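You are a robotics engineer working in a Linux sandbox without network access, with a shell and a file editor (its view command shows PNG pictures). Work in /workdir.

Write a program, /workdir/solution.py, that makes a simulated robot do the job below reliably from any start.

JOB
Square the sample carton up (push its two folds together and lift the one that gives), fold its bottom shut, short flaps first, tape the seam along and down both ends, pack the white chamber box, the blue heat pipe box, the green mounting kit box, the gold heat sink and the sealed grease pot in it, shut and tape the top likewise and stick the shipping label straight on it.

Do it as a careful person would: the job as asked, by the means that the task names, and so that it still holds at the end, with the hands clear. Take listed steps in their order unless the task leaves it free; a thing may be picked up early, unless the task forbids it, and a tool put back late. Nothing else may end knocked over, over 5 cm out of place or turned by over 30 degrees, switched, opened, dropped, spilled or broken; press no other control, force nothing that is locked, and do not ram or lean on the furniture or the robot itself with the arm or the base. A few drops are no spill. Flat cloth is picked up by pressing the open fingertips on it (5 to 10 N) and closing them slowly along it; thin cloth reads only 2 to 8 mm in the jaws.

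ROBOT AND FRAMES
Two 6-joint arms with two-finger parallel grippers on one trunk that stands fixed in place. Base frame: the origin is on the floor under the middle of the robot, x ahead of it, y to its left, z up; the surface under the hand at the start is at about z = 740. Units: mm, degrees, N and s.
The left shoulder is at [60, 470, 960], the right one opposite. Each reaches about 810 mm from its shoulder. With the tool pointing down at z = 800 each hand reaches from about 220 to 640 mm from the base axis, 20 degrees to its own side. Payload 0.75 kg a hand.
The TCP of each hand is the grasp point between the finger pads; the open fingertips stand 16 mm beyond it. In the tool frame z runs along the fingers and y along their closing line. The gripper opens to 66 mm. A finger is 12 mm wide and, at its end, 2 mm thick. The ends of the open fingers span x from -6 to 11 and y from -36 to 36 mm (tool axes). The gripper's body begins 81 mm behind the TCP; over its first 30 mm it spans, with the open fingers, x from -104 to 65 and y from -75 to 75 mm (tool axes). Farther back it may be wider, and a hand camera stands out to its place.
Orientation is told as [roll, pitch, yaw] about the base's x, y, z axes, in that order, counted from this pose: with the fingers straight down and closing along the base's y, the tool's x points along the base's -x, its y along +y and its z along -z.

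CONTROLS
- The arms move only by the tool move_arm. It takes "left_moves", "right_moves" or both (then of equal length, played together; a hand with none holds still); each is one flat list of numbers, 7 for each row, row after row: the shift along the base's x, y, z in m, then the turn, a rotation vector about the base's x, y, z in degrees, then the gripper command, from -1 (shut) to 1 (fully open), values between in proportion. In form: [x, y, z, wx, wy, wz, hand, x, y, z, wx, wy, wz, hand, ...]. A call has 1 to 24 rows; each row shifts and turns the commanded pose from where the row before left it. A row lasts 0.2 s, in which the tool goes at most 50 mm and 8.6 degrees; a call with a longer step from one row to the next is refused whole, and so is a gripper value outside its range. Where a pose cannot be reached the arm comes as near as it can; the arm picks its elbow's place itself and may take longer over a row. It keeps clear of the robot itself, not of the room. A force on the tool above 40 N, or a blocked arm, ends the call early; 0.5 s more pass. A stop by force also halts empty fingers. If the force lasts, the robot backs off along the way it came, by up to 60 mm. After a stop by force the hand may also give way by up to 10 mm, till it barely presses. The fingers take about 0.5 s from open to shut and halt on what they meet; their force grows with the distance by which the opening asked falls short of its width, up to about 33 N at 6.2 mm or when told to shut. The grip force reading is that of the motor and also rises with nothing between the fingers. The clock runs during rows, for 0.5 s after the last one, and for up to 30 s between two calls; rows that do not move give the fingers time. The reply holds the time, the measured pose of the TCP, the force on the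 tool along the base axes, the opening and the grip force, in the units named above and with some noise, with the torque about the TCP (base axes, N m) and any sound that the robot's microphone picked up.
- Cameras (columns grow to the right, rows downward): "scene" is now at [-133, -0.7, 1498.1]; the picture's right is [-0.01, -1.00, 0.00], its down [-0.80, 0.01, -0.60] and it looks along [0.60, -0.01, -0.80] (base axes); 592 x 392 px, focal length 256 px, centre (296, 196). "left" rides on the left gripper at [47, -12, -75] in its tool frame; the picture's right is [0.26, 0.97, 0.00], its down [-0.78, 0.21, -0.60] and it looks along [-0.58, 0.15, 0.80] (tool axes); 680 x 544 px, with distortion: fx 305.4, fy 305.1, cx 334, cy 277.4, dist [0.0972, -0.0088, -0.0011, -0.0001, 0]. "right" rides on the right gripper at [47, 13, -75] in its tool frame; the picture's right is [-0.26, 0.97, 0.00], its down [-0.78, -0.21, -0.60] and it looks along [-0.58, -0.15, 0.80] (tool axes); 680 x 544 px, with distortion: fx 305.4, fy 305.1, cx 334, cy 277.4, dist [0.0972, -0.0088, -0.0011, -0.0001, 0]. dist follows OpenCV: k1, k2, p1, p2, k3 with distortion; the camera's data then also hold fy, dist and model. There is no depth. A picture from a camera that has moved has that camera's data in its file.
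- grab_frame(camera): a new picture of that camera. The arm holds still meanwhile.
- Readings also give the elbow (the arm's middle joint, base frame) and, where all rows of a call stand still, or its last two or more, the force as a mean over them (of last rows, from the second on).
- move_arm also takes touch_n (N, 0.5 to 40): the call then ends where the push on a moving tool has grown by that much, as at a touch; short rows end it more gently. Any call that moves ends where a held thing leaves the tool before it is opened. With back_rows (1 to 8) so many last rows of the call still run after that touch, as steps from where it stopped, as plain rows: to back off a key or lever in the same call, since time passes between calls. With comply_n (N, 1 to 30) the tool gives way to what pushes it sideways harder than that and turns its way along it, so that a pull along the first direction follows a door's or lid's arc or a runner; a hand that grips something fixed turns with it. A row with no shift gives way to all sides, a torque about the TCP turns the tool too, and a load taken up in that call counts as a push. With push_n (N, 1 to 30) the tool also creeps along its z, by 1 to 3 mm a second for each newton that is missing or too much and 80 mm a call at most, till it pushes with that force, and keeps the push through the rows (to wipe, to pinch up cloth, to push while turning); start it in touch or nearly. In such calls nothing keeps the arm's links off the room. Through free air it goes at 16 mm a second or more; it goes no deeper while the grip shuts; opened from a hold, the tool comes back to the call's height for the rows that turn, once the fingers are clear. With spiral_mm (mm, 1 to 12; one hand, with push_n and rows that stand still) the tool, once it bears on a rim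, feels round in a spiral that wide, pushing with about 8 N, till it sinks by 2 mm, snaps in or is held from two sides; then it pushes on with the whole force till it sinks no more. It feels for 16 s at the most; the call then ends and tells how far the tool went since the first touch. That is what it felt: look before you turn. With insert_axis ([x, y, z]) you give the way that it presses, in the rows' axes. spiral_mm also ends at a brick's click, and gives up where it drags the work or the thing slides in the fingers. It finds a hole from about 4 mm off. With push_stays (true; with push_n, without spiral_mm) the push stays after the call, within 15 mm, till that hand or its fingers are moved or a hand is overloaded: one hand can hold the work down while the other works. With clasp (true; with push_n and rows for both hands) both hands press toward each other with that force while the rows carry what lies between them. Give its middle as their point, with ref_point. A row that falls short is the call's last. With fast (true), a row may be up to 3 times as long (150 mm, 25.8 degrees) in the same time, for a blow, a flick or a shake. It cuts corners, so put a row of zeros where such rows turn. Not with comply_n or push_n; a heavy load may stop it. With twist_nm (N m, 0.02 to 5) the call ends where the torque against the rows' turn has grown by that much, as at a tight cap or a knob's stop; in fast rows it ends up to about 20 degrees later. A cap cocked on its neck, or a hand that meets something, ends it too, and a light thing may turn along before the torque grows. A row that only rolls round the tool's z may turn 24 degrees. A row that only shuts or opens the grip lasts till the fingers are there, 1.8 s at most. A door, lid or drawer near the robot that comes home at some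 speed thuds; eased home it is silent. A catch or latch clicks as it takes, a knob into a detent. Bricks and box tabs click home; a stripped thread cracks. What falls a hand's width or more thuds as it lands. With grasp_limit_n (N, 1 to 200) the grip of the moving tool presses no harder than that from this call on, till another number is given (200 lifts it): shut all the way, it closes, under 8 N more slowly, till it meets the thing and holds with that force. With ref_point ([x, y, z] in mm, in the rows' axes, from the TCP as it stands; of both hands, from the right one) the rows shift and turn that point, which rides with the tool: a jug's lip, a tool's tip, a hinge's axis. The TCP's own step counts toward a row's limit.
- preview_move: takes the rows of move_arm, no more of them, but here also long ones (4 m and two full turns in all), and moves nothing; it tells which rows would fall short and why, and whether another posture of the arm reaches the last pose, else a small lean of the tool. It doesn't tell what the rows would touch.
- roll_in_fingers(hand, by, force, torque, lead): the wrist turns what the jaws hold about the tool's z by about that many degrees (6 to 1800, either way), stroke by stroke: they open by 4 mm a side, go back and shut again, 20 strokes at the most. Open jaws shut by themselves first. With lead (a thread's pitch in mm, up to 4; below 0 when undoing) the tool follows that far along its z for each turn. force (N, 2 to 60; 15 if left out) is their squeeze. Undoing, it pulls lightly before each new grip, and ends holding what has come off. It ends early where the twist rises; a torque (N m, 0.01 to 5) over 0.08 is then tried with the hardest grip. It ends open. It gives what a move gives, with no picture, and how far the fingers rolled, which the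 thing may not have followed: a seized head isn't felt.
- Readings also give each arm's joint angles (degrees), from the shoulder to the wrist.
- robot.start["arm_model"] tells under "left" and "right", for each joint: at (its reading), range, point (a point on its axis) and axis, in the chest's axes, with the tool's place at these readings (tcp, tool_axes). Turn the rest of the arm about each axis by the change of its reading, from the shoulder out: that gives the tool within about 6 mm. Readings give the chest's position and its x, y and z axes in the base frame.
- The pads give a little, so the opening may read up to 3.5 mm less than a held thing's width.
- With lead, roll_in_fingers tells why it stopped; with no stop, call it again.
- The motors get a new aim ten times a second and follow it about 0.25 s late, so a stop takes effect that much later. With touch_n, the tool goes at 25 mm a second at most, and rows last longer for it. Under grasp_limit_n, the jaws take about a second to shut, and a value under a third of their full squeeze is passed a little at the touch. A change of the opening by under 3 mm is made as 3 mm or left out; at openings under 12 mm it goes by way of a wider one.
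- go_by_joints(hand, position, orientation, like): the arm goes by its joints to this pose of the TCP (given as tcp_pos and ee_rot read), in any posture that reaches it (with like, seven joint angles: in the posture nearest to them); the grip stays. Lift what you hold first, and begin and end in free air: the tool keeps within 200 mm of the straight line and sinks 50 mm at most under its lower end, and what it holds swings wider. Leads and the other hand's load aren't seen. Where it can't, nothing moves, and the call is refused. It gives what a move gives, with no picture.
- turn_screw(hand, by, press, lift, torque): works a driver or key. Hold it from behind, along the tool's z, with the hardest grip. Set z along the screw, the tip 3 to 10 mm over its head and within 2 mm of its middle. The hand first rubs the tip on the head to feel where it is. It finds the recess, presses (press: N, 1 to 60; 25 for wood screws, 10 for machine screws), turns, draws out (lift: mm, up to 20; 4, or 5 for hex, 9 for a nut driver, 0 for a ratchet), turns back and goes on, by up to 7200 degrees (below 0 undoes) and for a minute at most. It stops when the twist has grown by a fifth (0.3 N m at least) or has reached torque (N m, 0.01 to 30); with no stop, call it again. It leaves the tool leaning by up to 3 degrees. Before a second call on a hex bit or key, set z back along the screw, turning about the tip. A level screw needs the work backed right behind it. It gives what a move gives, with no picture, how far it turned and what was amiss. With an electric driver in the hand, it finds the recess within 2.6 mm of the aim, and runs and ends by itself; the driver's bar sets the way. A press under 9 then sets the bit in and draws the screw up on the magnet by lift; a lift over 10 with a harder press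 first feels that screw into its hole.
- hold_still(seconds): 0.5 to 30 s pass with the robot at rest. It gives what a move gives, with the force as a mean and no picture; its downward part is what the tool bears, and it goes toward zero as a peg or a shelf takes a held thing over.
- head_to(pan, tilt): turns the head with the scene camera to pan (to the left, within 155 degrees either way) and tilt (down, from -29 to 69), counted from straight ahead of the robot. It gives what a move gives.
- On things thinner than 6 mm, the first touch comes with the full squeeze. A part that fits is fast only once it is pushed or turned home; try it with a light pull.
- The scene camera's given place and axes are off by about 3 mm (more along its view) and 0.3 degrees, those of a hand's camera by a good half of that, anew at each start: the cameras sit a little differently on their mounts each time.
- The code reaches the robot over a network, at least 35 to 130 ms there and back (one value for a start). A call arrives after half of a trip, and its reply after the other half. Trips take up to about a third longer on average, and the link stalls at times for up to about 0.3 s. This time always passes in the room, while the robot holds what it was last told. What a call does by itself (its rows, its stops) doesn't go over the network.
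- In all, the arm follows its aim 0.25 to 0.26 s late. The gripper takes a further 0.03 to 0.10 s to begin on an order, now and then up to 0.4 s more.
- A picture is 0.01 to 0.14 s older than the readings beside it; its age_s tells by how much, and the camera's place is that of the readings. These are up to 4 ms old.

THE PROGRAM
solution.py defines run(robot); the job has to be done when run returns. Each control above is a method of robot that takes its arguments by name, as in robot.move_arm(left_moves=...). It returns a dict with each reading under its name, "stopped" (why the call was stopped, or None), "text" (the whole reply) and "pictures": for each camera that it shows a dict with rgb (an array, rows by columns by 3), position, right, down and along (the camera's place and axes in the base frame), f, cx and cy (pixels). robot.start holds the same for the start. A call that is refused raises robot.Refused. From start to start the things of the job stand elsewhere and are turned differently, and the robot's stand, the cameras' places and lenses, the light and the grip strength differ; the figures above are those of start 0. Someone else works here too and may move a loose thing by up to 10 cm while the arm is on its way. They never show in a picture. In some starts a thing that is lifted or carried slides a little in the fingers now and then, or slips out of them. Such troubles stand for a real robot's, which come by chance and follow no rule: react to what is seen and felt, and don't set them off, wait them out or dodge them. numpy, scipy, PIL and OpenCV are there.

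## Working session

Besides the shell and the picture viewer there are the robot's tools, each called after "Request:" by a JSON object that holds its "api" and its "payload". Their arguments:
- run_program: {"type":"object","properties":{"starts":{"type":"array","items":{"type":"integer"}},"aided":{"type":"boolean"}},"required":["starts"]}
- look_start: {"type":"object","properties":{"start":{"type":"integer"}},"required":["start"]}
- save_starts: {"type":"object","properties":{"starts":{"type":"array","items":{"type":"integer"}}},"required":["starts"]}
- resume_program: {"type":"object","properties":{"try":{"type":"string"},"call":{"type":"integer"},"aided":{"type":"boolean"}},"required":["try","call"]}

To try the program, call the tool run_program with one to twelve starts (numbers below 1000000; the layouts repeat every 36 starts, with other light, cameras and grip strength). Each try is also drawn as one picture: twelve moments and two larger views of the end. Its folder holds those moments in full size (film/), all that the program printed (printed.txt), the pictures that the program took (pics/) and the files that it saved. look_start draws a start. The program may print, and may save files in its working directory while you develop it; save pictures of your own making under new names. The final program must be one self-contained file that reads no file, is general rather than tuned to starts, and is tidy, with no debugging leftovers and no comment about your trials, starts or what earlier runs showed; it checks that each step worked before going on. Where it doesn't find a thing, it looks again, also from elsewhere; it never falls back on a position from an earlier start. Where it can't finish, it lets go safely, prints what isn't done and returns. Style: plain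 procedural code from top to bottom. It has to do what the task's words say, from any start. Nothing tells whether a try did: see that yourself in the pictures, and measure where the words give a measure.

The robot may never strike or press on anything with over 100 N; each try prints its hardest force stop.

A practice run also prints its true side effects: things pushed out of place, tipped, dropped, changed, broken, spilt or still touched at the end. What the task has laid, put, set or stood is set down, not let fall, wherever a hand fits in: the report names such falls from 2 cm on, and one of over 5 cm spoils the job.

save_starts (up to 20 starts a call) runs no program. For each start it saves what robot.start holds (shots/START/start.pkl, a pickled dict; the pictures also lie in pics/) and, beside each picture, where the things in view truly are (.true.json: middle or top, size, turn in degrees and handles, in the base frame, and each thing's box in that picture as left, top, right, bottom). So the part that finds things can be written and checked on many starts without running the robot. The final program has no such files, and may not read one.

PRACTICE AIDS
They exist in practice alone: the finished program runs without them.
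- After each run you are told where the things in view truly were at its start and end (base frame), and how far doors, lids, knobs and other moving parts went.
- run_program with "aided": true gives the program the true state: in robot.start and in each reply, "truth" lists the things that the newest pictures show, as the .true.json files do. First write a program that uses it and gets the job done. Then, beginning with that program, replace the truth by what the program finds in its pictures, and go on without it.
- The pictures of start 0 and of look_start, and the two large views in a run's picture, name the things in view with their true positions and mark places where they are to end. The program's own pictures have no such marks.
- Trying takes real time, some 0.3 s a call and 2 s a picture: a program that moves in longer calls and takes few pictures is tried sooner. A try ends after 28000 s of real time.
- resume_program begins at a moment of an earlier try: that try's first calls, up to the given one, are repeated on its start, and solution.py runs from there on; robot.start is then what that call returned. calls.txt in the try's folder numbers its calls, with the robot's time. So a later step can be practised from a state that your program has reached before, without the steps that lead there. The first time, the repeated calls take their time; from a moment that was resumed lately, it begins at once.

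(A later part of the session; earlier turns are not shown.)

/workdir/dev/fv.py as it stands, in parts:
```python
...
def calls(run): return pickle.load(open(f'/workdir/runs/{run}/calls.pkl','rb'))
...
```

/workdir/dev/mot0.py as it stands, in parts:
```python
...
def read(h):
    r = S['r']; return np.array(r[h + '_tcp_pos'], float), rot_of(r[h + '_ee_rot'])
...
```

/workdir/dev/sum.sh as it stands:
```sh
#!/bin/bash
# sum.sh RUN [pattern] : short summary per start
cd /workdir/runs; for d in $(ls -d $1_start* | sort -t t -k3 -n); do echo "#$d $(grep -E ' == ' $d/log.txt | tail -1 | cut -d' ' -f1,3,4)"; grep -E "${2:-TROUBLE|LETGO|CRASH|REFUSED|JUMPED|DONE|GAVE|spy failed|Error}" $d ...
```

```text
truly, at the start (base frame, mm): sample carton middle [312.0, -57.0, 742.0], turned -82.0 degrees; white chamber box middle [307.0, 156.0, 754.0], turned 100.0 degrees; sample carton inside top [268.0, -63.0, 828.0], turned -82.0 degrees; blue heat pipe box middle [460.0, 197.0, 753.0], turned -104.0 degrees; green mounting kit box middle [574.0, -177.0, 755.0], turned -20.0 degrees; gold heat sink middle [571.0, 286.0, 755.0], turned -51.0 degrees; sealed grease pot middle [328.0, 361.0, 757.0], turned 161.0 degrees; shipping label middle [657.0, -396.0, 815.0], turned -96.0 degrees; sample carton back wall middle [337.0, -225.0, 752.0], turned to 178.0 degrees (shut 90.0, open 0.0); sample carton back top flap middle [430.0, -211.0, 752.0], turned to 0.0 degrees (shut 90.0, open 0.0); sample carton back bottom flap middle [244.0, -238.0, 752.0], turned to 0.0 degrees (shut 90.0, open 0.0); sample carton left wall middle [307.0, -22.0, 749.0], turned to 2.0 degrees (shut 90.0, open 0.0); sample carton front top flap middle [405.0, -43.0, 742.0], turned to 0.0 degrees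 (shut 90.0, open 0.0); sample carton front bottom flap middle [219.0, -70.0, 742.0], turned to 0.0 degrees (shut 90.0, open 0.0); sample carton left top flap middle [396.0, -9.0, 749.0], turned to 0.0 degrees (shut 90.0, open 0.0); sample carton left bottom flap middle [218.0, -35.0, 749.0], turned to 0.0 degrees (shut 90.0, open 0.0)
truly, at the end (base frame, mm): sample carton middle [325.0, -135.0, 876.0], turned -23.0 degrees; white chamber box middle [431.0, 372.0, 754.0], turned -179.0 degrees; sample carton inside top [359.0, -55.0, 921.0], turned -23.0 degrees; blue heat pipe box middle [331.0, 446.0, 753.0], turned 1.0 degrees; green mounting kit box middle [574.0, -177.0, 755.0], turned -20.0 degrees; gold heat sink middle [571.0, 286.0, 755.0], turned -51.0 degrees; sealed grease pot middle [328.0, 361.0, 757.0], turned 161.0 degrees; shipping label middle [657.0, -396.0, 815.0], turned -96.0 degrees; sample carton front bottom flap middle [342.0, -95.0, 928.0], turned to 89.5 degrees (shut 90.0, open 0.0); red tape gun middle [426.0, -480.0, 769.0], turned 11.0 degrees; sample carton right bottom flap middle [429.0, -86.0, 923.0], turned to 90.2 degrees (shut 90.0, open 0.0); sample carton right wall middle [469.0, -102.0, 876.0], turned to 91.4 degrees (shut 90.0, open 0.0); sample carton front top flap middle [325.0, -134.0, 783.0], turned to 1.1 degrees (shut 90.0, open 0.0); sample carton left bottom flap middle [285.0, -22.0, 923.0], turned to 90.0 degrees (shut 90.0, open 0.0); sample carton back bottom flap middle [372.0, -13.0, 927.0], turned to 90.3 degrees (shut 90.0, open 0.0); sample carton back wall middle [389.0, 27.0, 876.0], turned to 88.6 degrees (shut 90.0, open 0.0)
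truly, parts that move: sample carton back wall turns from 90 (shut) to 0 (open) degrees: 178 at the start, 45 to 178 on the way, 88.6 at the end; sample carton back top flap turns from 90 (shut) to 0 (open) degrees: 0 at the start, -2.1 to 2 on the way, -0 at the end; sample carton back bottom flap turns from 90 (shut) to 0 (open) degrees: 0 at the start, 0 to 90.3 on the way, 90.3 at the end; sample carton left wall turns from 90 (shut) to 0 (open) degrees: 2 at the start, 2 to 135 on the way, 91.4 at the end; sample carton front top flap turns from 90 (shut) to 0 (open) degrees: 0 at the start, -0.7 to 3.6 on the way, 1.1 at the end; sample carton front bottom flap turns from 90 (shut) to 0 (open) degrees: 0 at the start, 0 to 90.3 on the way, 89.5 at the end; sample carton left top flap turns from 90 (shut) to 0 (open) degrees: 0 at the start, 0 to 0 on the way, 0 at the end; sample carton left bottom flap turns from 90 (shut) to 0 (open) degrees: 0 at the start, 0 to 143.7 on the way, 90 at the end

start 21: the program ran to its end; ended at 970 s after 496 calls; force stops 0; side effects: none; picture: runs/038_start21/film.png
truly, at the start (base frame, mm): sample carton middle [348.0, -21.0, 742.0], turned -78.0 degrees; white chamber box middle [346.0, 201.0, 754.0], turned -70.0 degrees; sample carton inside top [305.0, -30.0, 828.0], turned -78.0 degrees; blue heat pipe box middle [418.0, 385.0, 753.0], turned -36.0 degrees; green mounting kit box middle [510.0, 144.0, 755.0], turned 35.0 degrees; gold heat sink middle [599.0, -38.0, 755.0], turned -132.0 degrees; sealed grease pot middle [257.0, 318.0, 757.0], turned -78.0 degrees; shipping label middle [636.0, -358.0, 815.0], turned -101.0 degrees; sample carton back wall middle [383.0, -187.0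, 752.0], turned to 178.0 degrees (shut 90.0, open 0.0); sample carton back top flap middle [475.0, -168.0, 752.0], turned to 0.0 degrees (shut 90.0, open 0.0); sample carton back bottom flap middle [291.0, -206.0, 752.0], turned to 0.0 degrees (shut 90.0, open 0.0); sample carton front top flap middle [440.0, -2.0, 742.0], turned to 0.0 degrees (shut 90.0, open 0.0); sample carton left wall middle [341.0, 14.0, 749.0], turned to 2.0 degrees (shut 90.0, open 0.0); sample carton front bottom flap middle [256.0, -40.0, 742.0], turned to 0.0 degrees (shut 90.0, open 0.0); sample carton left top flap middle [429.0, 32.0, 749.0], turned to 0.0 degrees (shut 90.0, open 0.0); sample carton left bottom flap middle [253.0, -5.0, 749.0], turned to 0.0 degrees (shut 90.0, open 0.0)
truly, at the end (base frame, mm): sample carton middle [307.0, -72.0, 792.0], turned 159.0 degrees; shipping label middle [323.0, -32.0, 845.0], turned 67.0 degrees; red tape gun middle [425.0, -430.0, 769.0], turned 12.0 degrees; sample carton back top flap middle [348.0, 52.0, 843.0], turned to 90.0 degrees (shut 90.0, open 0.0); sample carton back wall middle [363.0, 92.0, 792.0], turned to 92.1 degrees (shut 90.0, open 0.0); sample carton front top flap middle [322.0, -32.0, 843.0], turned to 89.6 degrees (shut 90.0, open 0.0); sample carton right top flap middle [262.0, 39.0, 839.0], turned to 89.7 degrees (shut 90.0, open 0.0); sample carton left top flap middle [408.0, -19.0, 839.0], turned to 89.7 degrees (shut 90.0, open 0.0); sample carton right wall middle [221.0, 53.0, 792.0], turned to 87.9 degrees (shut 90.0, open 0.0); label feeder middle [661.0, -363.0, 777.0], turned -100.0 degrees
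truly, parts that move: sample carton back wall turns from 90 (shut) to 0 (open) degrees: 178 at the start, 45 to 178 on the way, 92.1 at the end; sample carton back top flap turns from 90 (shut) to 0 (open) degrees: 0 at the start, -80.3 to 90.3 on the way, 90 at the end; sample carton back bottom flap turns from 90 (shut) to 0 (open) degrees: 0 at the start, -1.4 to 90.3 on the way, 90 at the end; sample carton front top flap turns from 90 (shut) to 0 (open) degrees: 0 at the start, -81.6 to 89.6 on the way, 89.6 at the end; sample carton left wall turns from 90 (shut) to 0 (open) degrees: 2 at the start, 2 to 135 on the way, 87.9 at the end; sample carton front bottom flap turns from 90 (shut) to 0 (open) degrees: 0 at the start, -1.1 to 90.3 on the way, 90 at the end; sample carton left top flap turns from 90 (shut) to 0 (open) degrees: 0 at the start, 0 to 111.7 on the way, 89.7 at the end; sample carton left bottom flap turns from 90 (shut) to 0 (open) degrees: 0 at the start, 0 to 148.8 on the way, 89.7 at the end

start 23: the program ran to its end; ended at 164 s after 99 calls; force stops 0; side effects: none; picture: runs/038_start23/film.png
truly, at the start (base frame, mm): sample carton middle [270.0, -41.0, 742.0], turned -85.0 degrees; white chamber box middle [308.0, 220.0, 754.0], turned 164.0 degrees; sample carton inside top [226.0, -45.0, 828.0], turned -85.0 degrees; blue heat pipe box middle [404.0, 196.0, 753.0], turned -90.0 degrees; green mounting kit box middle [497.0, 121.0, 755.0], turned -89.0 degrees; gold heat sink middle [586.0, 60.0, 755.0], turned 7.0 degrees; sealed grease pot middle [345.0, 347.0, 757.0], turned -103.0 degrees; shipping label middle [613.0, -393.0, 815.0], turned -67.0 degrees; sample carton back wall middle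 [286.0, -210.0, 752.0], turned to 178.0 degrees (shut 90.0, open 0.0); sample carton back top flap middle [379.0, -202.0, 752.0], turned to 0.0 degrees (shut 90.0, open 0.0); sample carton front top flap middle [364.0, -33.0, 742.0], turned to 0.0 degrees (shut 90.0, open 0.0); sample carton left wall middle [267.0, -6.0, 749.0], turned to 2.0 degrees (shut 90.0, open 0.0); sample carton left top flap middle [357.0, 2.0, 749.0], turned to 0.0 degrees (shut 90.0, open 0.0); sample carton back bottom flap middle [192.0, -219.0, 752.0], turned to 0.0 degrees (shut 90.0, open 0.0); sample carton left bottom flap middle [177.0, -14.0, 749.0], turned to 0.0 degrees (shut 90.0, open 0.0); red tape gun middle [369.0, -481.0, 769.0], turned 10.0 degrees
truly, at the end (base frame, mm): white chamber box middle [308.0, 220.0, 754.0], turned 164.0 degrees; sample carton inside top [226.0, -45.0, 828.0], turned -85.0 degrees; blue heat pipe box middle [404.0, 196.0, 753.0], turned -90.0 degrees; green mounting kit box middle [497.0, 121.0, 755.0], turned -89.0 degrees; gold heat sink middle [586.0, 60.0, 755.0], turned 7.0 degrees; sealed grease pot middle [345.0, 347.0, 757.0], turned -103.0 degrees; shipping label middle [613.0, -393.0, 815.0], turned -67.0 degrees; red tape gun middle [369.0, -481.0, 769.0], turned 10.0 degrees; sample carton right top flap middle [379.0, -237.0, 745.0], turned to -0.0 degrees (shut 90.0, open 0.0); sample carton back wall middle [286.0, -210.0, 752.0], turned to 178.0 degrees (shut 90.0, open 0.0); sample carton back top flap middle [379.0, -202.0, 752.0], turned to 0.0 degrees (shut 90.0, open 0.0); sample carton back bottom flap middle [192.0, -219.0, 752.0], turned to 0.0 degrees (shut 90.0, open 0.0); label feeder middle [637.0, -383.0,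 777.0], turned -67.0 degrees
truly, parts that move: sample carton back wall turns from 90 (shut) to 0 (open) degrees: 178 at the start, 178 to 178 on the way, 178 at the end; sample carton back top flap turns from 90 (shut) to 0 (open) degrees: 0 at the start, 0 to 0 on the way, 0 at the end; sample carton front top flap turns from 90 (shut) to 0 (open) degrees: 0 at the start, 0 to 0 on the way, 0 at the end; sample carton left wall turns from 90 (shut) to 0 (open) degrees: 2 at the start, 2 to 2 on the way, 2 at the end; sample carton left top flap turns from 90 (shut) to 0 (open) degrees: 0 at the start, 0 to 0 on the way, 0 at the end; sample carton back bottom flap turns from 90 (shut) to 0 (open) degrees: 0 at the start, 0 to 0 on the way, 0 at the end; sample carton left bottom flap turns from 90 (shut) to 0 (open) degrees: 0 at the start, 0 to 0 on the way, 0 at the end; sample carton front bottom flap turns from 90 (shut) to 0 (open) degrees: 0 at the start, 0 to 0 on the way, 0 at the end
```

```bash
cd /workdir && ls runs | tail -12 | tr '\n' ' ' && dev/sum.sh 038
```

```text
038_start1 038_start11 038_start12 038_start13 038_start16 038_start18 038_start19 038_start21 038_start23 038_start27 038_start31 038_start8 #038_start1 215 tape_bottom 382
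110 TROUBLE row 7 (left hand): the held thing left the tool; the commanded pose is now the measured one @ play<travel_alone<travel<move_good<set_aside
294 TROUBLE tape is lacking on the top @ tape_seam<tape_bottom
372 TROUBLE tape is lacking on the top @ tape_seam<tape_bottom
451 TROUBLE tape is lacking on the top @ tape_seam<tape_bottom
455 GAVE UP
#038_start8 205 tape_bottom 375
104 TROUBLE the left hand cannot reach [541.  52. 767.] @ solve<move_good<set_aside<clear_table
147 TROUBLE row 3 (left hand): force 42 N @ play<track<go<crack_open<square_up
284 TROUBLE tape is lacking on the top @ tape_seam<tape_bottom
369 TROUBLE tape is lacking on the top @ tape_seam<tape_bottom
449 TROUBLE tape is lacking on the top @ tape_seam<tape_bottom
453 GAVE UP
#038_start11 722 stick_label 1341
76 JUMPED sealed grease pot [575 110 757] [661 116 757] move_good<set_aside<clear_table
79 TROUBLE the grip missed the pot thing @ move_good<set_aside<clear_table
272 TROUBLE tape is lacking on the top @ tape_seam<tape_bottom
365 TROUBLE tape is lacking on the top @ tape_seam<tape_bottom
639 TROUBLE tape is lacking on the top @ tape_seam<tape_top
755 DONE 1431 cpu 138
#038_start12 482 stick_label 901
515 DONE 991 cpu 87
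#038_start13 132 fold_long 243
147 TROUBLE the carton does not look as it should @ see_carton<release_long<fold_long
161 TROUBLE the carton does not look as it should @ see_carton<release_long<fold_long
163 GAVE UP
#038_start16 506 stick_label 929
72 JUMPED white chamber box [272 233 754] [329 194 754] travel_alone<travel<move_good
74 TROUBLE the white thing has been moved @ move_good<set_aside<clear_table
116 TROUBLE row 1 (left hand): the held thing left the tool; the commanded pose is now the measured one @ play<travel_alone<travel<move_good<set_aside
539 DONE 1016 cpu 82
#038_start18 620 stick_label 1168
78 JUMPED blue heat pipe box [464 235 753] [491 324 753] move_good<set_aside<clear_table
81 TROUBLE the grip missed the blue thing @ move_good<set_aside<clear_table
465 TROUBLE tape is lacking on the top @ tape_seam<tape_top
543 TROUBLE tape is lacking on the top @ tape_seam<tape_top
652 DONE 1258 cpu 120
#038_start19 150 tape_bottom 285
239 TROUBLE tape is lacking on the top @ tape_seam<tape_bottom
326 TROUBLE tape is lacking on the top @ tape_seam<tape_bottom
414 TROUBLE tape is lacking on the top @ tape_seam<tape_bottom
418 GAVE UP
#038_start21 464 stick_label 884
74 JUMPED green mounting kit box [510 144 755] [556 90 755] move_good<set_aside<clear_table
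77 TROUBLE the grip missed the green thing @ move_good<set_aside<clear_table
496 DONE 970 cpu 80
#038_start23 1 survey 1.2
31 TROUBLE stopped (right hand): the arm was blocked (arm near the robot's body); the commanded pose is now the measured one @ jump<travel<view<calibr
62 TROUBLE a pose was out of reach @ play<travel_alone<travel<view<calibrate<survey
94 TROUBLE stopped (right hand): the arm was blocked (arm near the robot's body); the commanded pose is now the measured one @ jump<travel<view<calibr
99 GAVE UP
#038_start27 410 stick_label 816
301 JUMPED sealed grease pot [313 82 774] [318 94 769] jaws<set_down<move_good
441 DONE 906 cpu 75
#038_start31 161 tape_bottom 302
96 TROUBLE the flat carton did not come along @ place_flat<square_up
240 TROUBLE tape is lacking on the top @ tape_seam<tape_bottom
283 TROUBLE the right wrist would have to turn over @ track<roll<along_top<lay_tape<tape_seam<tape_bottom
372 TROUBLE tape is lacking on the top @ tape_seam<tape_bottom
376 GAVE UP
```

```bash
cd /workdir && for s in 1 8 11 18 19 31 12 16 21 27; do echo "#$s"; grep -E " (tape|laid) " runs/038_start$s/log.txt | cut -c1-150; done; cat dev/gl.py
```

```text
#1
281 laid rrrrsrrrs 23
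294 tape [-1 -1 0 0 0 -1 0 -1 -1 0 1 41 38 32 31 27 27 25] [the top]
294 TROUBLE tape is lacking on the top @ tape_seam<tape_bottom
359 laid srrrrsrrrs 24
372 tape [-1 -1 -1 -1 0 0 0 0 0 0 1 40 38 36 30 26 26 25] [the top]
372 TROUBLE tape is lacking on the top @ tape_seam<tape_bottom
438 laid srrrsrrrs 23
451 tape [-2 -1 0 -1 0 -1 0 -1 0 0 0 41 38 36 30 28 28 25] [the top]
451 TROUBLE tape is lacking on the top @ tape_seam<tape_bottom
#8
271 laid rrrrsrrrs 25
284 tape [0 0 0 -1 0 0 0 0 0 0 0 41 26 25 27 34 33 32] [the top]
284 TROUBLE tape is lacking on the top @ tape_seam<tape_bottom
356 laid srrrrsrrrs 24
369 tape [0 -1 0 0 0 -1 0 -1 0 0 0 40 27 26 27 32 32 31] [the top]
369 TROUBLE tape is lacking on the top @ tape_seam<tape_bottom
436 laid srrrrsrrrs 25
449 tape [0 -1 0 0 -1 -1 0 0 0 0 0 41 24 24 25 33 32 31] [the top]
449 TROUBLE tape is lacking on the top @ tape_seam<tape_bottom
#11
258 laid rrrsrrsrrrs 23
272 tape [0 0 4 43 39 -2 -1 0 -1 0 1 45 22 25 28 36 36 32] [the top]
272 TROUBLE tape is lacking on the top @ tape_seam<tape_bottom
351 laid srrrsrrr 24
365 tape [0 0 3 44 39 0 0 -1 0 0 1 46 24 26 26 37 37 34] [the top]
365 TROUBLE tape is lacking on the top @ tape_seam<tape_bottom
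434 laid rsrrrrrrrrrrrrrs 22
448 tape [46 45 44 43 43 43 43 43 43 43 43 52 23 26 27 38 36 33] []
625 laid srrrsrrrrsrs 22
639 tape [1 0 0 0 -1 -1 -2 -1 0 -1 0 42 25 28 32 21 7 15] [the top]
639 TROUBLE tape is lacking on the top @ tape_seam<tape_top
708 laid srsrrrrrrrrrrrrrsrs 22
722 tape [44 44 44 44 45 45 45 45 45 44 43 47 26 28 31 36 33 28] []
#18
267 laid rrrrrrrrrrrrrrs 23
280 tape [33 33 34 34 36 35 36 37 35 36 36 43 36 34 35 22 21 19] []
452 laid srrrrsrrrrrrrrsrsrs 22
465 tape [35 35 36 36 35 37 37 35 38 36 3 41 32 32 32 12 12 17] [the top]
465 TROUBLE tape is lacking on the top @ tape_seam<tape_top
530 laid srsrsrrrrsrrrrrrrrrsrsrs 22
543 tape [36 35 35 33 37 36 37 37 38 35 3 40 30 27 29 12 12 15] [the top]
543 TROUBLE tape is lacking on the top @ tape_seam<tape_top
607 laid srsrsrrrrrrrrrrrsrs 22
620 tape [36 35 35 37 37 37 36 37 39 38 37 43 30 27 30 14 16 15] []
#19
225 laid rrrrsrrrs 26
239 tape [0 -1 0 0 0 0 0 0 0 0 1 41 26 27 27 36 35 31] [the top]
239 TROUBLE tape is lacking on the top @ tape_seam<tape_bottom
312 laid srrrrsrrrs 26
326 tape [0 -1 0 -1 -1 -1 0 -1 0 0 0 43 27 29 29 35 35 32] [the top]
326 TROUBLE tape is lacking on the top @ tape_seam<tape_bottom
400 laid srrrrsrrs 27
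414 tape [0 -1 0 -1 -1 -1 0 0 0 0 0 43 23 26 25 35 34 31] [the top]
414 TROUBLE tape is lacking on the top @ tape_seam<tape_bottom
#31
227 laid rrrrsrrrs 23
240 tape [0 -1 0 -1 0 0 0 0 0 0 0 45 22 20 18 40 39 38] [the top]
240 TROUBLE tape is lacking on the top @ tape_seam<tape_bottom
359 laid srrrrsrrrs 23
372 tape [0 0 0 -1 0 -1 0 0 0 0 0 44 21 21 19 39 39 38] [the top]
372 TROUBLE tape is lacking on the top @ tape_seam<tape_bottom
#12
248 laid rrrrrrrrrrrrrs 23
262 tape [39 39 40 39 40 40 40 41 41 41 41 46 25 27 28 35 32 30] []
468 laid srrsrrrrrrrrrrrrrsrrs 22
482 tape [38 37 38 38 38 39 39 39 41 40 40 45 22 21 26 27 27 28] []
#16
294 laid rrrrrrrrrrrrrs 23
307 tape [42 41 41 42 42 42 42 43 43 43 43 35 25 22 21 43 43 41] []
492 laid srsrrrrrrrrrrrrrrrrsrs 22
506 tape [39 39 40 40 40 40 41 41 41 41 41 44 18 16 18 34 34 30] []
#21
263 laid rrrrrrrrrrrrrs 22
276 tape [35 36 36 36 37 37 37 37 37 36 37 37 31 33 35 26 24 23] []
451 laid srsrsrsrrrrrrrrrrrrrsrs 21
464 tape [37 38 37 38 38 39 38 38 40 38 40 43 29 30 31 14 15 19] []
#27
215 laid rrrrrrrrrrrrs 23
228 tape [36 36 36 36 37 37 38 38 38 39 39 44 32 34 35 25 23 22] []
397 laid srrrrrrrrrrrsrsrsrs 22
410 tape [36 37 38 38 39 38 39 40 40 40 39 43 30 30 33 17 9 15] []
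"""gl.py run first last [call0]: roller in the carton's frame, commanded / believed / true; twist about the tool's z"""
exec(open('/workdir/dev/fv.py').read())
C=calls(sys.argv[1]); o=int(sys.argv[4]) if len(sys.argv)>4 else 0
def I(v): return str(np.round(v).astype(int).tolist()).replace(',','')
for i in range(int(sys.argv[2])-o,min(len(C),int(sys.argv[3])-o)+1):
    name,kw,r,st,who=C[i-1]
    if name!='move_arm' or 'right_moves' not in kw or st['gun held'] is None: continue
    T={t['name']:t for t in r.get('truth',[])}; g=T.get('red tape gun'); c=T.get('sample carton'); cp,cR,_=st['carton']; m,G=gun_in_tool(st['gun held'])
    def roller(q): p,R=fk('right',q); return cR.T@(p+R@(m+G@ROLLER)-cp)-A(0,0,TOP),np.degrees(np.arctan2(*(cR.T@R@G@A(-1,0,0))[[2,0]]*A(1,-1)))
    q=jo(r,'right')+st['offset']['right']; a,ra=roller(st['goal']['right']); b,rb=roller(q); s=''
    if g:
        u=cR.T@(A(*g['handles'][0])-g['centre']); rise=np.degrees(np.arctan2(u[2],-u[0]))+10.8; Gt=A((0,1,0),(0,0,-1),(-1,0,0))@Rz(90-rise)
        cc=min((A(*c['centre'])+k*86*cR[:,1] for k in (-1,1)),key=lambda v:np.linalg.norm(v-cp)) if c else cp; s=f"true {I(cR.T@(A(*g['centre'])-cc)+Gt@ROLLER-A(0,1.5*u[1],TOP))} {rise:.0f} piv {-np.degrees(u[1]/94):.0f} y{wrap(g['yaw']-yaw_of(cR),180):.0f} t{g['tilt']} c{I((cR.T@(cc-cp))[:2])}"
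    if np.abs(b[1])>60: continue
    tw=fk('right',jo(r,'right'))[1][:,2]@r['right_ft_torque']
    print(i+o,'cmd',I(a),f'{ra:.0f}','bel',I(b),f'{rb:.0f}',s,f'T {tw:.2f}',r['right_width'],' '.join(l[6:] for l in r['text'].splitlines() if l.startswith('heard')))
```

```bash
cd /workdir && sed -n '/== tape_bottom/,/TROUBLE/p' runs/038_start19/log.txt | cut -c1-150; echo; sed -n '/== tape_bottom/,/== turn/p' runs/038_start12/log.txt | cut -c1-150
```

```text
150 == tape_bottom 285 cpu 33
151 carton [348 -48 -24 89] [48 49] 0.8 err [1 1 1] 0 [52 50 88 90]
155 see gun 1 [423 -484 10] 0.38 err [4 -3 0]
160 held [-51 -7 -4 -0] 0.18 22 err(e a z) [5 -2 -3]
164 held [-53 -8 -4 -0.4] 0.19 22 err(e a z) [-8 -3 -3]
185 held [-52 -6 0.6 14] 0.29 26 err(e a z) [-4 1 2]
190 held [-58 -6 8 0.3] 0.04 22 err(e a z) [-2 1 0]
191 TEXT heard: snap roll<along_top<lay_tape
192 held [-58 -7 12 1.2] 0.03 22 err(e a z) [-3 -2 1]
202 held [-58 -6 17 -3] 0.09 23 err(e a z) [-4 -2 5]
209 held [-58 -6 21 -7] 0.08 24 err(e a z) [-4 3 6]
211 held [-58 -6 16 -10] 0.06 24 err(e a z) [-5 -2 2]
213 held [-58 -6 19 -8] 0.1 24 err(e a z) [-4 4 6]
215 held [-58 -6 24 -7] 0.09 24 err(e a z) [-4 9 7]
221 TEXT heard: snap roll<down_near_end<lay_tape
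225 laid rrrrsrrrs 26
235 carton [354 -51 -24 91] [88 90] 0.99 err [-2 2 1] 0 [90 90 90 90]
239 tape [0 -1 0 0 0 0 0 0 0 0 1 41 26 27 27 36 35 31] [the top]
239 TROUBLE tape is lacking on the top @ tape_seam<tape_bottom

183 == tape_bottom 333 cpu 40
184 carton [345 -50 -25 89] [49 48] 0.78 err [-3 3 1] 0 [52 50 87 88]
188 see gun 1 [422 -537 10] 0.36 err [3 -6 0]
193 held [-57 -10 -6 0.3] 0.13 22 err(e a z) [7 -4 0]
197 held [-58 -11 -6 -0.2] 0.14 22 err(e a z) [-8 -5 -2]
216 held [-61 -9 -5 2.3] 0.12 22 err(e a z) [-6 -5 -1]
221 held [-61 -10 -6 0.5] 0.04 22 err(e a z) [-4 -5 -2]
223 held [-59 -9 -5 0.8] 0.08 22 err(e a z) [-1 -4 0]
228 held [-58 -9 -5 -0.2] 0.07 22 err(e a z) [-2 -4 4]
231 held [-57 -8 -6 -2.9] 0.11 22 err(e a z) [-2 -4 5]
233 held [-57 -8 -8 -3] 0.16 22 err(e a z) [-2 -5 5]
235 held [-55 -8 -9 -3] 0.23 22 err(e a z) [-3 -2 7]
237 held [-52 -6 -9 -3] 0.24 22 err(e a z) [-6 0 7]
244 TEXT heard: snap roll<down_near_end<lay_tape
248 laid rrrrrrrrrrrrrs 23
258 carton [347 -48 -24 90] [87 89] 1 err [-1 2 1] -0 [90 90 90 90]
262 tape [39 39 40 39 40 40 40 41 41 41 41 46 25 27 28 35 32 30] []
262 == turn_over 481 cpu 58
```

```bash
cd /workdir && python3 dev/gl.py 038_start19 164 203 | cut -c1-130; echo; python3 dev/gl.py 038_start12 197 229 | cut -c1-130
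```

```text
165 cmd [158 0 -62] 128 bel [158 -4 -70] 128 true [166 0 -68] 128 piv -0 y3 t92 c[0 0] T -0.08 22.0 
166 cmd [144 0 -64] 128 bel [142 -1 -68] 128 true [150 2 -65] 128 piv -0 y2 t92 c[0 0] T -0.12 22.0 
167 cmd [140 0 -62] 128 bel [140 -3 -64] 128 true [149 1 -62] 128 piv -0 y3 t92 c[0 0] T -0.10 22.0 
168 cmd [136 0 -60] 128 bel [134 -3 -63] 128 true [143 1 -60] 128 piv -0 y3 t92 c[0 0] T -0.17 22.0 
169 cmd [132 0 -57] 128 bel [130 -1 -61] 128 true [140 3 -59] 127 piv -0 y3 t92 c[0 0] T -0.14 22.0 
170 cmd [128 0 -55] 128 bel [127 -2 -59] 128 true [137 2 -57] 127 piv -0 y2 t92 c[0 0] T -0.15 22.0 
171 cmd [124 0 -53] 128 bel [126 -3 -57] 127 true [136 0 -56] 127 piv -1 y2 t92 c[0 0] T -0.30 22.0 
172 cmd [120 0 -51] 128 bel [124 -3 -56] 127 true [136 0 -55] 126 piv -0 y2 t92 c[0 0] T -0.39 22.0 
173 cmd [102 0 -33] 136 bel [110 -3 -40] 134 true [136 2 -61] 126 piv 1 y-1 t92 c[0 0] T -0.75 23.6 
174 cmd [88 0 -13] 145 bel [99 -2 -24] 142 true [134 2 -63] 127 piv 1 y-2 t91 c[0 0] T -1.03 25.4 
175 cmd [88 0 -13] 145 bel [100 -3 -23] 142 true [135 2 -65] 127 piv 1 y-2 t91 c[0 0] T -1.02 25.4 
176 cmd [88 0 -3] 145 bel [98 -4 -12] 142 true [136 2 -57] 126 piv 1 y-2 t91 c[0 0] T -0.74 26.0 
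177 cmd [85 0 14] 147 bel [96 -4 0] 143 true [134 0 -46] 126 piv 0 y-1 t91 c[0 0] T -0.97 26.4  rip
178 cmd [85 0 24] 147 bel [97 -3 11] 143 true [135 2 -36] 127 piv 1 y-2 t91 c[0 0] T -0.90 26.4  rip
179 cmd [85 0 34] 147 bel [97 -3 23] 144 true [135 2 -26] 126 piv 1 y-2 t91 c[0 0] T -0.79 26.4 
180 cmd [85 0 44] 147 bel [97 -3 31] 144 true [135 3 -15] 127 piv 1 y-2 t91 c[0 0] T -0.75 26.4  rip
181 cmd [83 0 56] 149 bel [95 -3 40] 145 true [135 2 -12] 127 piv 1 y-2 t90 c[0 0] T -1.01 26.7 
182 cmd [83 0 60] 149 bel [95 -3 45] 145 true [135 3 -8] 127 piv 1 y-2 t90 c[0 0] T -1.00 26.7 
183 cmd [83 0 64] 149 bel [96 -2 50] 145 true [134 2 -1] 127 piv 1 y-2 t90 c[0 0] T -0.93 26.7 
184 cmd [83 0 68] 149 bel [83 -1 65] 148 true [112 9 19] 133 piv 2 y-4 t91 c[0 0] T -0.12 25.7  rip
186 cmd [56 0 3] 101 bel [51 2 19] 102 true [55 24 13] 102 piv 7 y-32 t97 c[0 0] T 0.37 21.7 
191 cmd [-38 0 -15] 72 bel [-30 7 12] 70 true [-20 20 12] 68 piv 5 y13 t95 c[-1 -3] T -0.55 21.7  snap
193 cmd [-136 0 -28] 43 bel [-128 0 -15] 41 true [-96 20 11] 29 piv 4 y4 t91 c[-1 -3] T -0.65 24.2 
194 cmd [-141 0 -28] 43 bel [-133 1 -15] 41 true [-103 18 9] 30 piv 3 y4 t91 c[-1 -3] T -0.75 24.2 
195 cmd [-145 0 -28] 43 bel [-136 1 -15] 41 true [-107 18 9] 30 piv 3 y4 t91 c[-1 -3] T -0.74 24.2 
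196 cmd [-149 0 -28] 43 bel [-140 0 -16] 41 true [-109 18 11] 29 piv 3 y4 t91 c[-1 -3] T -0.69 24.2 
197 cmd [-153 0 -28] 43 bel [-143 0 -15] 41 true [-112 18 10] 29 piv 3 y4 t91 c[-1 -3] T -0.70 24.2 
198 cmd [-157 0 -28] 43 bel [-148 0 -15] 41 true [-117 17 10] 29 piv 3 y4 t91 c[-1 -3] T -0.73 24.2 
199 cmd [-161 0 -28] 43 bel [-163 -1 -20] 42 true [-132 22 3] 32 piv 5 y5 t92 c[-1 -3] T -0.18 24.2 
200 cmd [-165 0 -28] 43 bel [-167 -4 -33] 44 true [-174 14 -43] 48 piv 3 y4 t93 c[-1 -3] T 0.23 22.9 
201 cmd [-151 0 -14] 15 bel [-152 -3 -19] 16 true [-155 17 -37] 21 piv 3 y3 t91 c[-1 -3] T 0.45 22.9 
203 cmd [-145 0 -10] 15 bel [-145 -5 -15] 16 true [-148 -4 -31] 20 piv -3 y-3 t90 c[-1 -3] T 0.34 22.9 

198 cmd [158 0 -62] 128 bel [160 -4 -70] 128 true [164 -1 -67] 128 piv -1 y3 t92 c[4 1] T -0.11 21.6 
199 cmd [144 0 -64] 128 bel [139 -1 -67] 128 true [143 4 -63] 129 piv -0 y3 t92 c[4 1] T -0.15 21.6 
200 cmd [140 0 -62] 128 bel [136 -1 -66] 128 true [141 3 -63] 128 piv -1 y3 t92 c[4 1] T -0.13 21.6 
201 cmd [136 0 -60] 128 bel [134 -2 -65] 128 true [138 3 -62] 128 piv -1 y3 t92 c[4 1] T -0.13 21.6 
202 cmd [132 0 -57] 128 bel [130 -2 -62] 128 true [135 2 -59] 128 piv -1 y3 t92 c[4 1] T -0.17 21.6 
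203 cmd [128 0 -55] 128 bel [129 -3 -60] 127 true [136 2 -60] 127 piv -0 y3 t92 c[4 1] T -0.36 21.6 
204 cmd [124 0 -53] 128 bel [128 -4 -59] 127 true [135 0 -59] 126 piv -1 y2 t92 c[4 1] T -0.49 21.6 
205 cmd [113 0 -43] 133 bel [123 -2 -52] 130 true [134 2 -58] 127 piv 0 y1 t92 c[4 1] T -0.97 22.1 
206 cmd [103 0 -31] 138 bel [115 -3 -41] 135 true [134 2 -59] 128 piv 1 y-0 t92 c[3 1] T -1.06 23.1 
207 cmd [103 0 -31] 138 bel [114 -3 -41] 135 true [134 2 -59] 128 piv 1 y-0 t92 c[3 1] T -1.00 23.1 
208 cmd [103 0 -21] 138 bel [112 -4 -31] 135 true [134 1 -51] 127 piv 0 y-0 t91 c[3 1] T -0.81 23.3 
209 cmd [103 0 -12] 138 bel [113 -4 -22] 135 true [136 2 -44] 127 piv 1 y-0 t91 c[3 1] T -0.75 23.3  rip
210 cmd [99 0 4] 140 bel [110 -4 -9] 137 true [135 2 -35] 126 piv 1 y-0 t91 c[3 1] T -0.92 23.9  rip
211 cmd [99 0 14] 140 bel [109 -4 3] 137 true [136 2 -25] 126 piv 1 y-0 t91 c[3 1] T -0.81 23.9 
212 cmd [99 0 24] 140 bel [109 -3 13] 137 true [136 2 -15] 127 piv 1 y-0 t91 c[3 1] T -0.84 23.9  rip
213 cmd [99 0 29] 140 bel [109 -3 17] 137 true [136 2 -10] 126 piv 1 y-0 t91 c[3 1] T -0.85 23.9 
214 cmd [99 0 33] 140 bel [109 -3 21] 137 true [136 3 -6] 126 piv 1 y-0 t91 c[3 1] T -0.83 23.9 
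215 cmd [99 0 37] 140 bel [99 1 36] 139 true [105 6 31] 138 piv 0 y-0 t92 c[3 1] T -0.12 22.3 
217 cmd [78 0 -4] 94 bel [74 0 9] 95 true [74 3 13] 95 piv 0 y6 t90 c[4 1] T 0.21 21.6  rip, rip
222 cmd [-24 0 -12] 67 bel [-18 3 8] 66 true [-18 7 12] 65 piv 1 y2 t90 c[4 -1] T -0.39 21.6  rip, rip
224 cmd [-125 0 -19] 39 bel [-120 3 0] 37 true [-113 8 10] 32 piv -0 y-0 t89 c[4 -1] T -0.80 22.3  rip, rip, rip
225 cmd [-130 0 -19] 39 bel [-125 3 0] 37 true [-116 9 11] 31 piv 0 y-0 t89 c[4 -1] T -0.77 22.3 
226 cmd [-134 0 -19] 39 bel [-141 0 -14] 40 true [-143 2 -14] 39 piv -1 y-2 t88 c[4 -1] T 0.24 21.6 
227 cmd [-131 0 -14] 15 bel [-134 -2 -16] 16 true [-137 1 -18] 16 piv -2 y-1 t87 c[4 -1] T 0.30 21.6 
229 cmd [-125 0 -10] 15 bel [-134 -2 -15] 17 true [-137 2 -20] 17 piv -1 y-1 t87 c[4 -1] T 0.67 21.6 
```

```bash
cd /workdir && for s in 1 8 11 18 31 16 21 27; do echo "#$s"; awk '/== tape_bottom/,/ laid /' runs/038_start$s/log.txt | grep -E "held|TEXT" | sed -E 's/ err\(e a z\)//; s/ held//; s/ roll<.*//' | head -9 | tr '\n' ';' | cut -c1-420; echo; done; diff <(sed -n '/^def up_far_end/,/^def down_near/p' fin_bak2/7_tape.py) /dev/null | head -40
```

```text
#1
225 [-55 -7 0.1 -0.2] 0.06 22 [4 -9 0];229 [-55 -8 -0.1 -1.3] 0.12 22 [-4 -13 -5];247 [-57 -8 0.9 3] 0.06 22 [-4 -12 -2];252 [-57 -9 2.5 -1.1] 0.01 22 [-1 -11 -3];253 TEXT heard: snap;254 [-58 -8 3 -0.4] 0.03 22 [0 -9 -3];260 [-58 -8 5 -0.2] 0.07 22 [2 -8 1];264 [-57 -8 5 -3] 0.04 22 [1 -7 -1];266 [-58 -8 5 -3] 0.05 22 [2 -6 -1];

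#8
215 [-58 -13 -4 -0.4] 0.12 22 [7 -6 4];219 [-58 -14 -3 -2.2] 0.11 22 [-9 -9 -2];238 [-57 -12 -2.8 6] 0.31 25 [-10 -8 4];243 [-58 -14 -0.5 -0.8] 0.02 22 [-4 -8 0];244 TEXT heard: snap;245 [-61 -13 0.3 -0.2] 0.07 22 [-2 -7 -4];251 [-62 -13 3 -2.4] 0.07 22 [1 -5 2];256 [-61 -12 -0.2 -6] 0.14 23 [0 -3 2];258 [-59 -10 -2.5 -7] 0.28 23 [0 0 3];

#11
198 [-53 -10 2 0] 0.16 21 [5 2 2];202 [-55 -12 1.1 -0.9] 0.15 21 [-7 -2 3];222 [-49 -11 13 4] 0.21 21 [-1 7 7];227 [-53 -12 1.5 -1.5] 0.12 21 [-5 -3 4];228 TEXT heard: snap;229 [-56 -11 -14 -2.8] 0.24 21 [-1 -4 -3];234 TEXT heard: snap;236 [-54 -10 -10 -2.2] 0.19 21 [4 -1 3];241 [-53 -10 -11 -4] 0.22 21 [2 0 5];

#18
211 [-53 -6 -5 0.1] 0.09 22 [3 -7 -1];215 [-55 -6 -6 -1.2] 0.13 22 [-2 -11 -6];232 [-57 -6 -6 10] 0.17 23 [3 -10 -5];237 [-56 -6 -2.6 -0.5] 0.15 22 [2 -5 -5];239 [-56 -5 -2.1 0.8] 0.11 22 [4 0 -3];246 [-55 -5 -5 0.1] 0.06 22 [5 5 -1];250 [-54 -4 -7 -1.6] 0.16 22 [4 5 0];252 [-54 -4 -10 -1.9] 0.2 22 [4 6 0];254 [-53 -4 -11 -1.8] 0.22 22 [3 5 1];

#31
171 [-62 -14 -8 -0.1] 0.12 22 [12 -5 4];175 [-64 -15 -8 -1.2] 0.13 22 [-13 -10 -9];197 [-66 -14 -6 4] 0.09 22 [-12 -8 -6];202 [-66 -14 -5 0.7] 0.02 22 [-4 -8 -10];203 TEXT heard: snap;204 [-66 -14 -2.6 0.7] 0.07 22 [1 -7 -9];209 [-64 -14 -0.6 -0.2] 0.03 22 [5 -10 -4];212 [-65 -13 -4 -2] 0.09 22 [6 -8 -3];214 [-62 -11 -6 -3] 0.2 22 [5 -5 -2];

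#16
234 [-53 -11 -6 0.1] 0.15 22 [-3 -10 1];238 [-55 -13 -0 -0.4] 0.12 22 [-9 -11 -3];259 [-56 -13 -1.6 7] 0.28 24 [-11 -11 1];264 [-58 -13 -0.5 -0.5] 0.06 22 [-8 -9 -2];266 [-58 -13 -0.5 1.4] 0.09 22 [-5 -5 -2];273 [-59 -14 -4 -1.3] 0.07 22 [-5 -5 -3];277 [-58 -13 -8 -2.4] 0.12 22 [-5 -4 -1];279 [-57 -13 -12 -2.8] 0.21 22 [-5 -4 -1];281 [-56 -13 -15 -2.3] 0.28 22 [-5 -2 1];

#21
207 [-52 -9 -5 0.1] 0.2 22 [3 0 -1];211 [-54 -10 -7 -1.3] 0.19 22 [-3 -2 0];228 [-55 -10 -6 7] 0.09 23 [0 -2 0];233 [-56 -10 -4 -0.8] 0.16 22 [0 -2 -1];235 [-56 -10 -4 0.2] 0.11 22 [3 -1 0];242 [-55 -10 -4 -0.2] 0.2 22 [2 1 3];246 [-53 -8 -7 -1.4] 0.25 22 [1 3 5];248 [-53 -9 -10 -2.1] 0.25 22 [1 3 4];250 [-52 -9 -13 -2] 0.25 22 [0 2 6];

#27
160 [-54 -11 -2.5 -0.3] 0.15 22 [13 0 3];164 [-59 -13 -6 -3] 0.15 22 [-6 -7 -4];183 [-55 -11 5 12] 0.23 22 [9 6 -4];188 [-57 -11 -6 -0.8] 0.03 22 [0 -7 -3];190 [-58 -10 -9 -0.7] 0.13 22 [6 -3 -7];194 [-57 -10 -11 -1.1] 0.12 22 [12 -4 -5];198 [-56 -9 -14 -4] 0.22 22 [11 -2 -3];200 [-55 -8 -16 -4] 0.2 22 [10 -2 -2];202 [-56 -8 -16 -4] 0.19 22 [11 -2 -3];

1,17d0
< def up_far_end():
<     """Rolls the tape up the far end and onto the top."""
<     roll([(END + x, z, 110) for x, z in ((24, -70), (12, -69), (2, -63), (-7, -56), (-15, -49), (-24, -42), (-26, -33), (-27, -24), (-28, -16), (-28, -8))])
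<     _, z, _ = roll_until([(END - 28, z, 110) for z in range(4, 50, 4)], -0.3)
<     for z in (z + 9, z + 18, z + 27):
<         roll([(END - 26, z, 110), (END - 24, z, 110), (END - 22, z / 2, 106), (END - 23, 0, 102), (END - 28, -5, 98), (85, -6, 92), (85, -6, 92)])
<         if twist() > -0.45: return
<         roll([(END - 24, 0, 104)])
<     raise Trouble('the roller did not get onto the top')
< def along_top():
<     """Rolls the tape along the seam and off its end. The lower the handle, the more the gun gives, so the deeper it is led."""
<     def state(x):
<         rise = np.interp(x, (-END, -70, 85), (32, 44, 92))
<         return x, np.interp(rise, (32, 45, 60, 80), (-20, -18, -13, -7)), rise
<     roll([state(x) for x in np.linspace(75, -END, 19)])
<     return roll_until([state(-END - x) for x in range(5, 70, 4)], -0.25)
< def down_near_end(x, z, _):
```

```bash
cd /workdir && cat > dev/t35.py <<'E'
exec(open('/workdir/dev/fv.py').read())
import glob,subprocess,re
for d in sorted(glob.glob('/workdir/runs/'+sys.argv[1])):
    C=calls(os.path.basename(d)); sq=[r['right_finger_force'] for n,k,r,s,w in C if 'take_gun' in w and r['right_width']<25][:1]
    print(os.path.basename(d),sq)
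E
python3 dev/t35.py '038_start*' | tr '\n' ' '; echo; python3 dev/gl.py 038_start1 244 256 | cut -c1-130; echo;  python3 dev/gl.py 038_start8 235 247 | cut -c1-130; echo; python3 dev/gl.py 038_start31 194 205 | cut -c1-130; echo; python3 dev/gl.py 038_start18 230 240 | cut -c1-130;echo; python3 dev/gl.py 038_start16 257 268 | cut -c1-130; echo; python3 dev/gl.py 038_start11 217 232 | cut -c1-130
```

```text
244 cmd [100 0 24] 140 bel [113 -3 14] 137 true [137 11 -8] 127 piv 1 y-2 t91 c[-1 1] T -0.79 23.8  rip
245 cmd [100 0 29] 140 bel [112 -2 21] 137 true [136 10 -1] 128 piv 1 y-2 t91 c[-1 1] T -0.70 23.8 
246 cmd [100 0 33] 140 bel [101 0 31] 139 true [110 16 23] 136 piv 1 y-1 t91 c[-1 1] T -0.12 22.3  rip
248 cmd [78 0 -4] 94 bel [76 0 9] 95 true [76 18 13] 95 piv 3 y-38 t94 c[-1 1] T 0.18 21.8 
253 cmd [-24 0 -12] 67 bel [-19 2 8] 66 true [-18 19 11] 66 piv 3 y8 t93 c[0 -3] T -0.41 21.8  snap
255 cmd [-125 0 -19] 39 bel [-116 2 2] 36 true [-111 20 10] 34 piv 3 y3 t92 c[0 -3] T -0.78 22.0 
256 cmd [-130 0 -19] 39 bel [-122 2 1] 36 true [-117 20 11] 34 piv 3 y3 t92 c[0 -3] T -0.71 22.0 

235 cmd [93 0 40] 144 bel [105 -2 28] 140 true [138 16 -5] 128 piv 3 y-4 t93 c[-2 -1] T -0.88 24.7 
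236 cmd [93 0 44] 144 bel [101 -1 42] 142 true [132 18 8] 130 piv 4 y-4 t94 c[-2 -1] T -0.40 24.7  rip
237 cmd [93 0 48] 144 bel [93 0 47] 143 true [122 16 15] 132 piv 2 y-2 t93 c[-2 0] T -0.09 24.7 
239 cmd [66 0 -1] 98 bel [61 3 13] 98 true [65 29 13] 99 piv 7 y-37 t97 c[-2 -1] T 0.31 21.7 
244 cmd [-32 0 -14] 70 bel [-24 6 11] 68 true [-19 22 12] 68 piv 4 y12 t94 c[-2 -3] T -0.50 21.7  snap
246 cmd [-131 0 -24] 41 bel [-124 4 -8] 39 true [-107 23 10] 32 piv 4 y5 t91 c[-2 -3] T -0.73 23.2 
247 cmd [-136 0 -24] 41 bel [-129 5 -9] 39 true [-112 24 10] 32 piv 4 y4 t91 c[-2 -3] T -0.74 23.2 

194 cmd [86 0 30] 140 bel [101 -2 14] 136 true [137 14 -5] 126 piv 3 y-4 t92 c[-3 -1] T -0.92 24.0 
195 cmd [86 0 34] 140 bel [96 -2 29] 138 true [132 14 7] 128 piv 3 y-4 t93 c[-3 -1] T -0.47 24.0  rip
196 cmd [86 0 38] 140 bel [86 1 34] 139 true [106 18 29] 136 piv 2 y-2 t93 c[-3 -1] T -0.11 22.2 
198 cmd [78 0 -4] 94 bel [75 1 4] 95 true [84 18 15] 94 piv 3 y-39 t93 c[-3 -1] T 0.12 21.8 
203 cmd [-24 0 -12] 67 bel [-20 3 3] 66 true [-18 23 12] 66 piv 4 y9 t93 c[-2 -4] T -0.22 21.8  snap
205 cmd [-125 0 -19] 39 bel [-117 2 -2] 37 true [-115 20 10] 35 piv 2 y3 t91 c[-2 -4] T -0.66 21.8 

230 cmd [100 0 23] 140 bel [113 -3 12] 137 true [138 7 -4] 129 piv 0 y0 t90 c[-8 0] T -0.86 23.4 
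231 cmd [100 0 28] 140 bel [105 0 28] 139 true [126 10 13] 133 piv 0 y0 t91 c[-7 0] T -0.11 23.4  rip
233 cmd [79 0 -5] 94 bel [75 1 7] 95 true [78 13 14] 96 piv 3 y-34 t93 c[-7 1] T 0.18 21.7  rip
238 cmd [-24 0 -12] 67 bel [-18 5 7] 66 true [-15 4 12] 66 piv 1 y4 t91 c[-7 -1] T -0.42 21.7  rip, rip, rip
240 cmd [-125 0 -19] 39 bel [-118 3 -2] 36 true [-108 -9 10] 33 piv -2 y-2 t88 c[-7 -1] T -0.85 22.4  rip, rip, rip

257 cmd [96 0 36] 140 bel [107 -2 23] 137 true [138 7 -5] 126 piv -1 y3 t91 c[1 -2] T -0.88 24.3 
258 cmd [96 0 40] 140 bel [103 -2 36] 138 true [132 6 9] 128 piv -1 y3 t91 c[1 -2] T -0.37 24.3 
260 cmd [79 0 -5] 94 bel [75 2 12] 95 true [81 18 12] 95 piv 3 y-26 t93 c[1 -1] T 0.22 21.7  rip
265 cmd [-24 0 -12] 67 bel [-18 3 8] 66 true [-13 12 11] 66 piv 2 y3 t90 c[1 -4] T -0.37 21.7  rip, rip, rip
267 cmd [-125 0 -19] 39 bel [-118 4 -2] 36 true [-106 15 10] 33 piv 2 y2 t90 c[1 -4] T -0.80 22.0  rip, rip, rip
268 cmd [-130 0 -19] 39 bel [-121 4 -2] 36 true [-110 12 10] 33 piv 1 y2 t90 c[1 -4] T -0.82 22.0 

217 cmd [91 0 22] 143 bel [107 -2 9] 139 true [134 8 -23] 129 piv 2 y-4 t93 c[-1 -3] T -0.93 23.7 
218 cmd [91 0 32] 143 bel [107 -1 18] 139 true [135 9 -14] 129 piv 2 y-4 t93 c[-1 -3] T -0.90 23.7  rip
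219 cmd [91 0 37] 143 bel [107 -2 23] 139 true [134 8 -9] 129 piv 2 y-4 t93 c[-1 -3] T -0.92 23.7 
220 cmd [91 0 41] 143 bel [107 -1 29] 139 true [134 11 -3] 129 piv 3 y-4 t93 c[-1 -3] T -0.86 23.7 
221 cmd [91 0 45] 143 bel [93 1 43] 142 true [105 16 29] 139 piv 2 y-3 t94 c[-1 -3] T -0.13 21.2  rip
223 cmd [70 0 -2] 97 bel [66 3 16] 98 true [69 -24 13] 99 piv -8 y49 t81 c[-1 -3] T 0.37 20.8 
228 cmd [-29 0 -13] 69 bel [-23 4 7] 68 true [-27 -42 10] 69 piv -14 y-38 t75 c[-1 -5] T -0.35 20.8  snap
230 cmd [-129 0 -22] 41 bel [-120 5 -6] 38 true [-110 21 9] 32 piv 4 y3 t90 c[0 -4] T -0.82 21.8  rip, rip
231 cmd [-134 0 -22] 41 bel [-126 5 -6] 38 true [-115 20 10] 32 piv 3 y3 t90 c[0 -4] T -0.82 21.8 
232 cmd [-138 0 -22] 41 bel [-132 6 -6] 38 true [-121 21 10] 32 piv 3 y3 t90 c[0 -4] T -0.82 21.8 Traceback (most recent call last):
  File "/workdir/dev/t35.py", line 4, in <module>
    C=calls(os.path.basename(d)); sq=[r['right_finger_force'] for n,k,r,s,w in C if 'take_gun' in w and r['right_width']<25][:1]
                                                                                                        ~^^^^^^^^^^^^^^^
KeyError: 'right_width'
```

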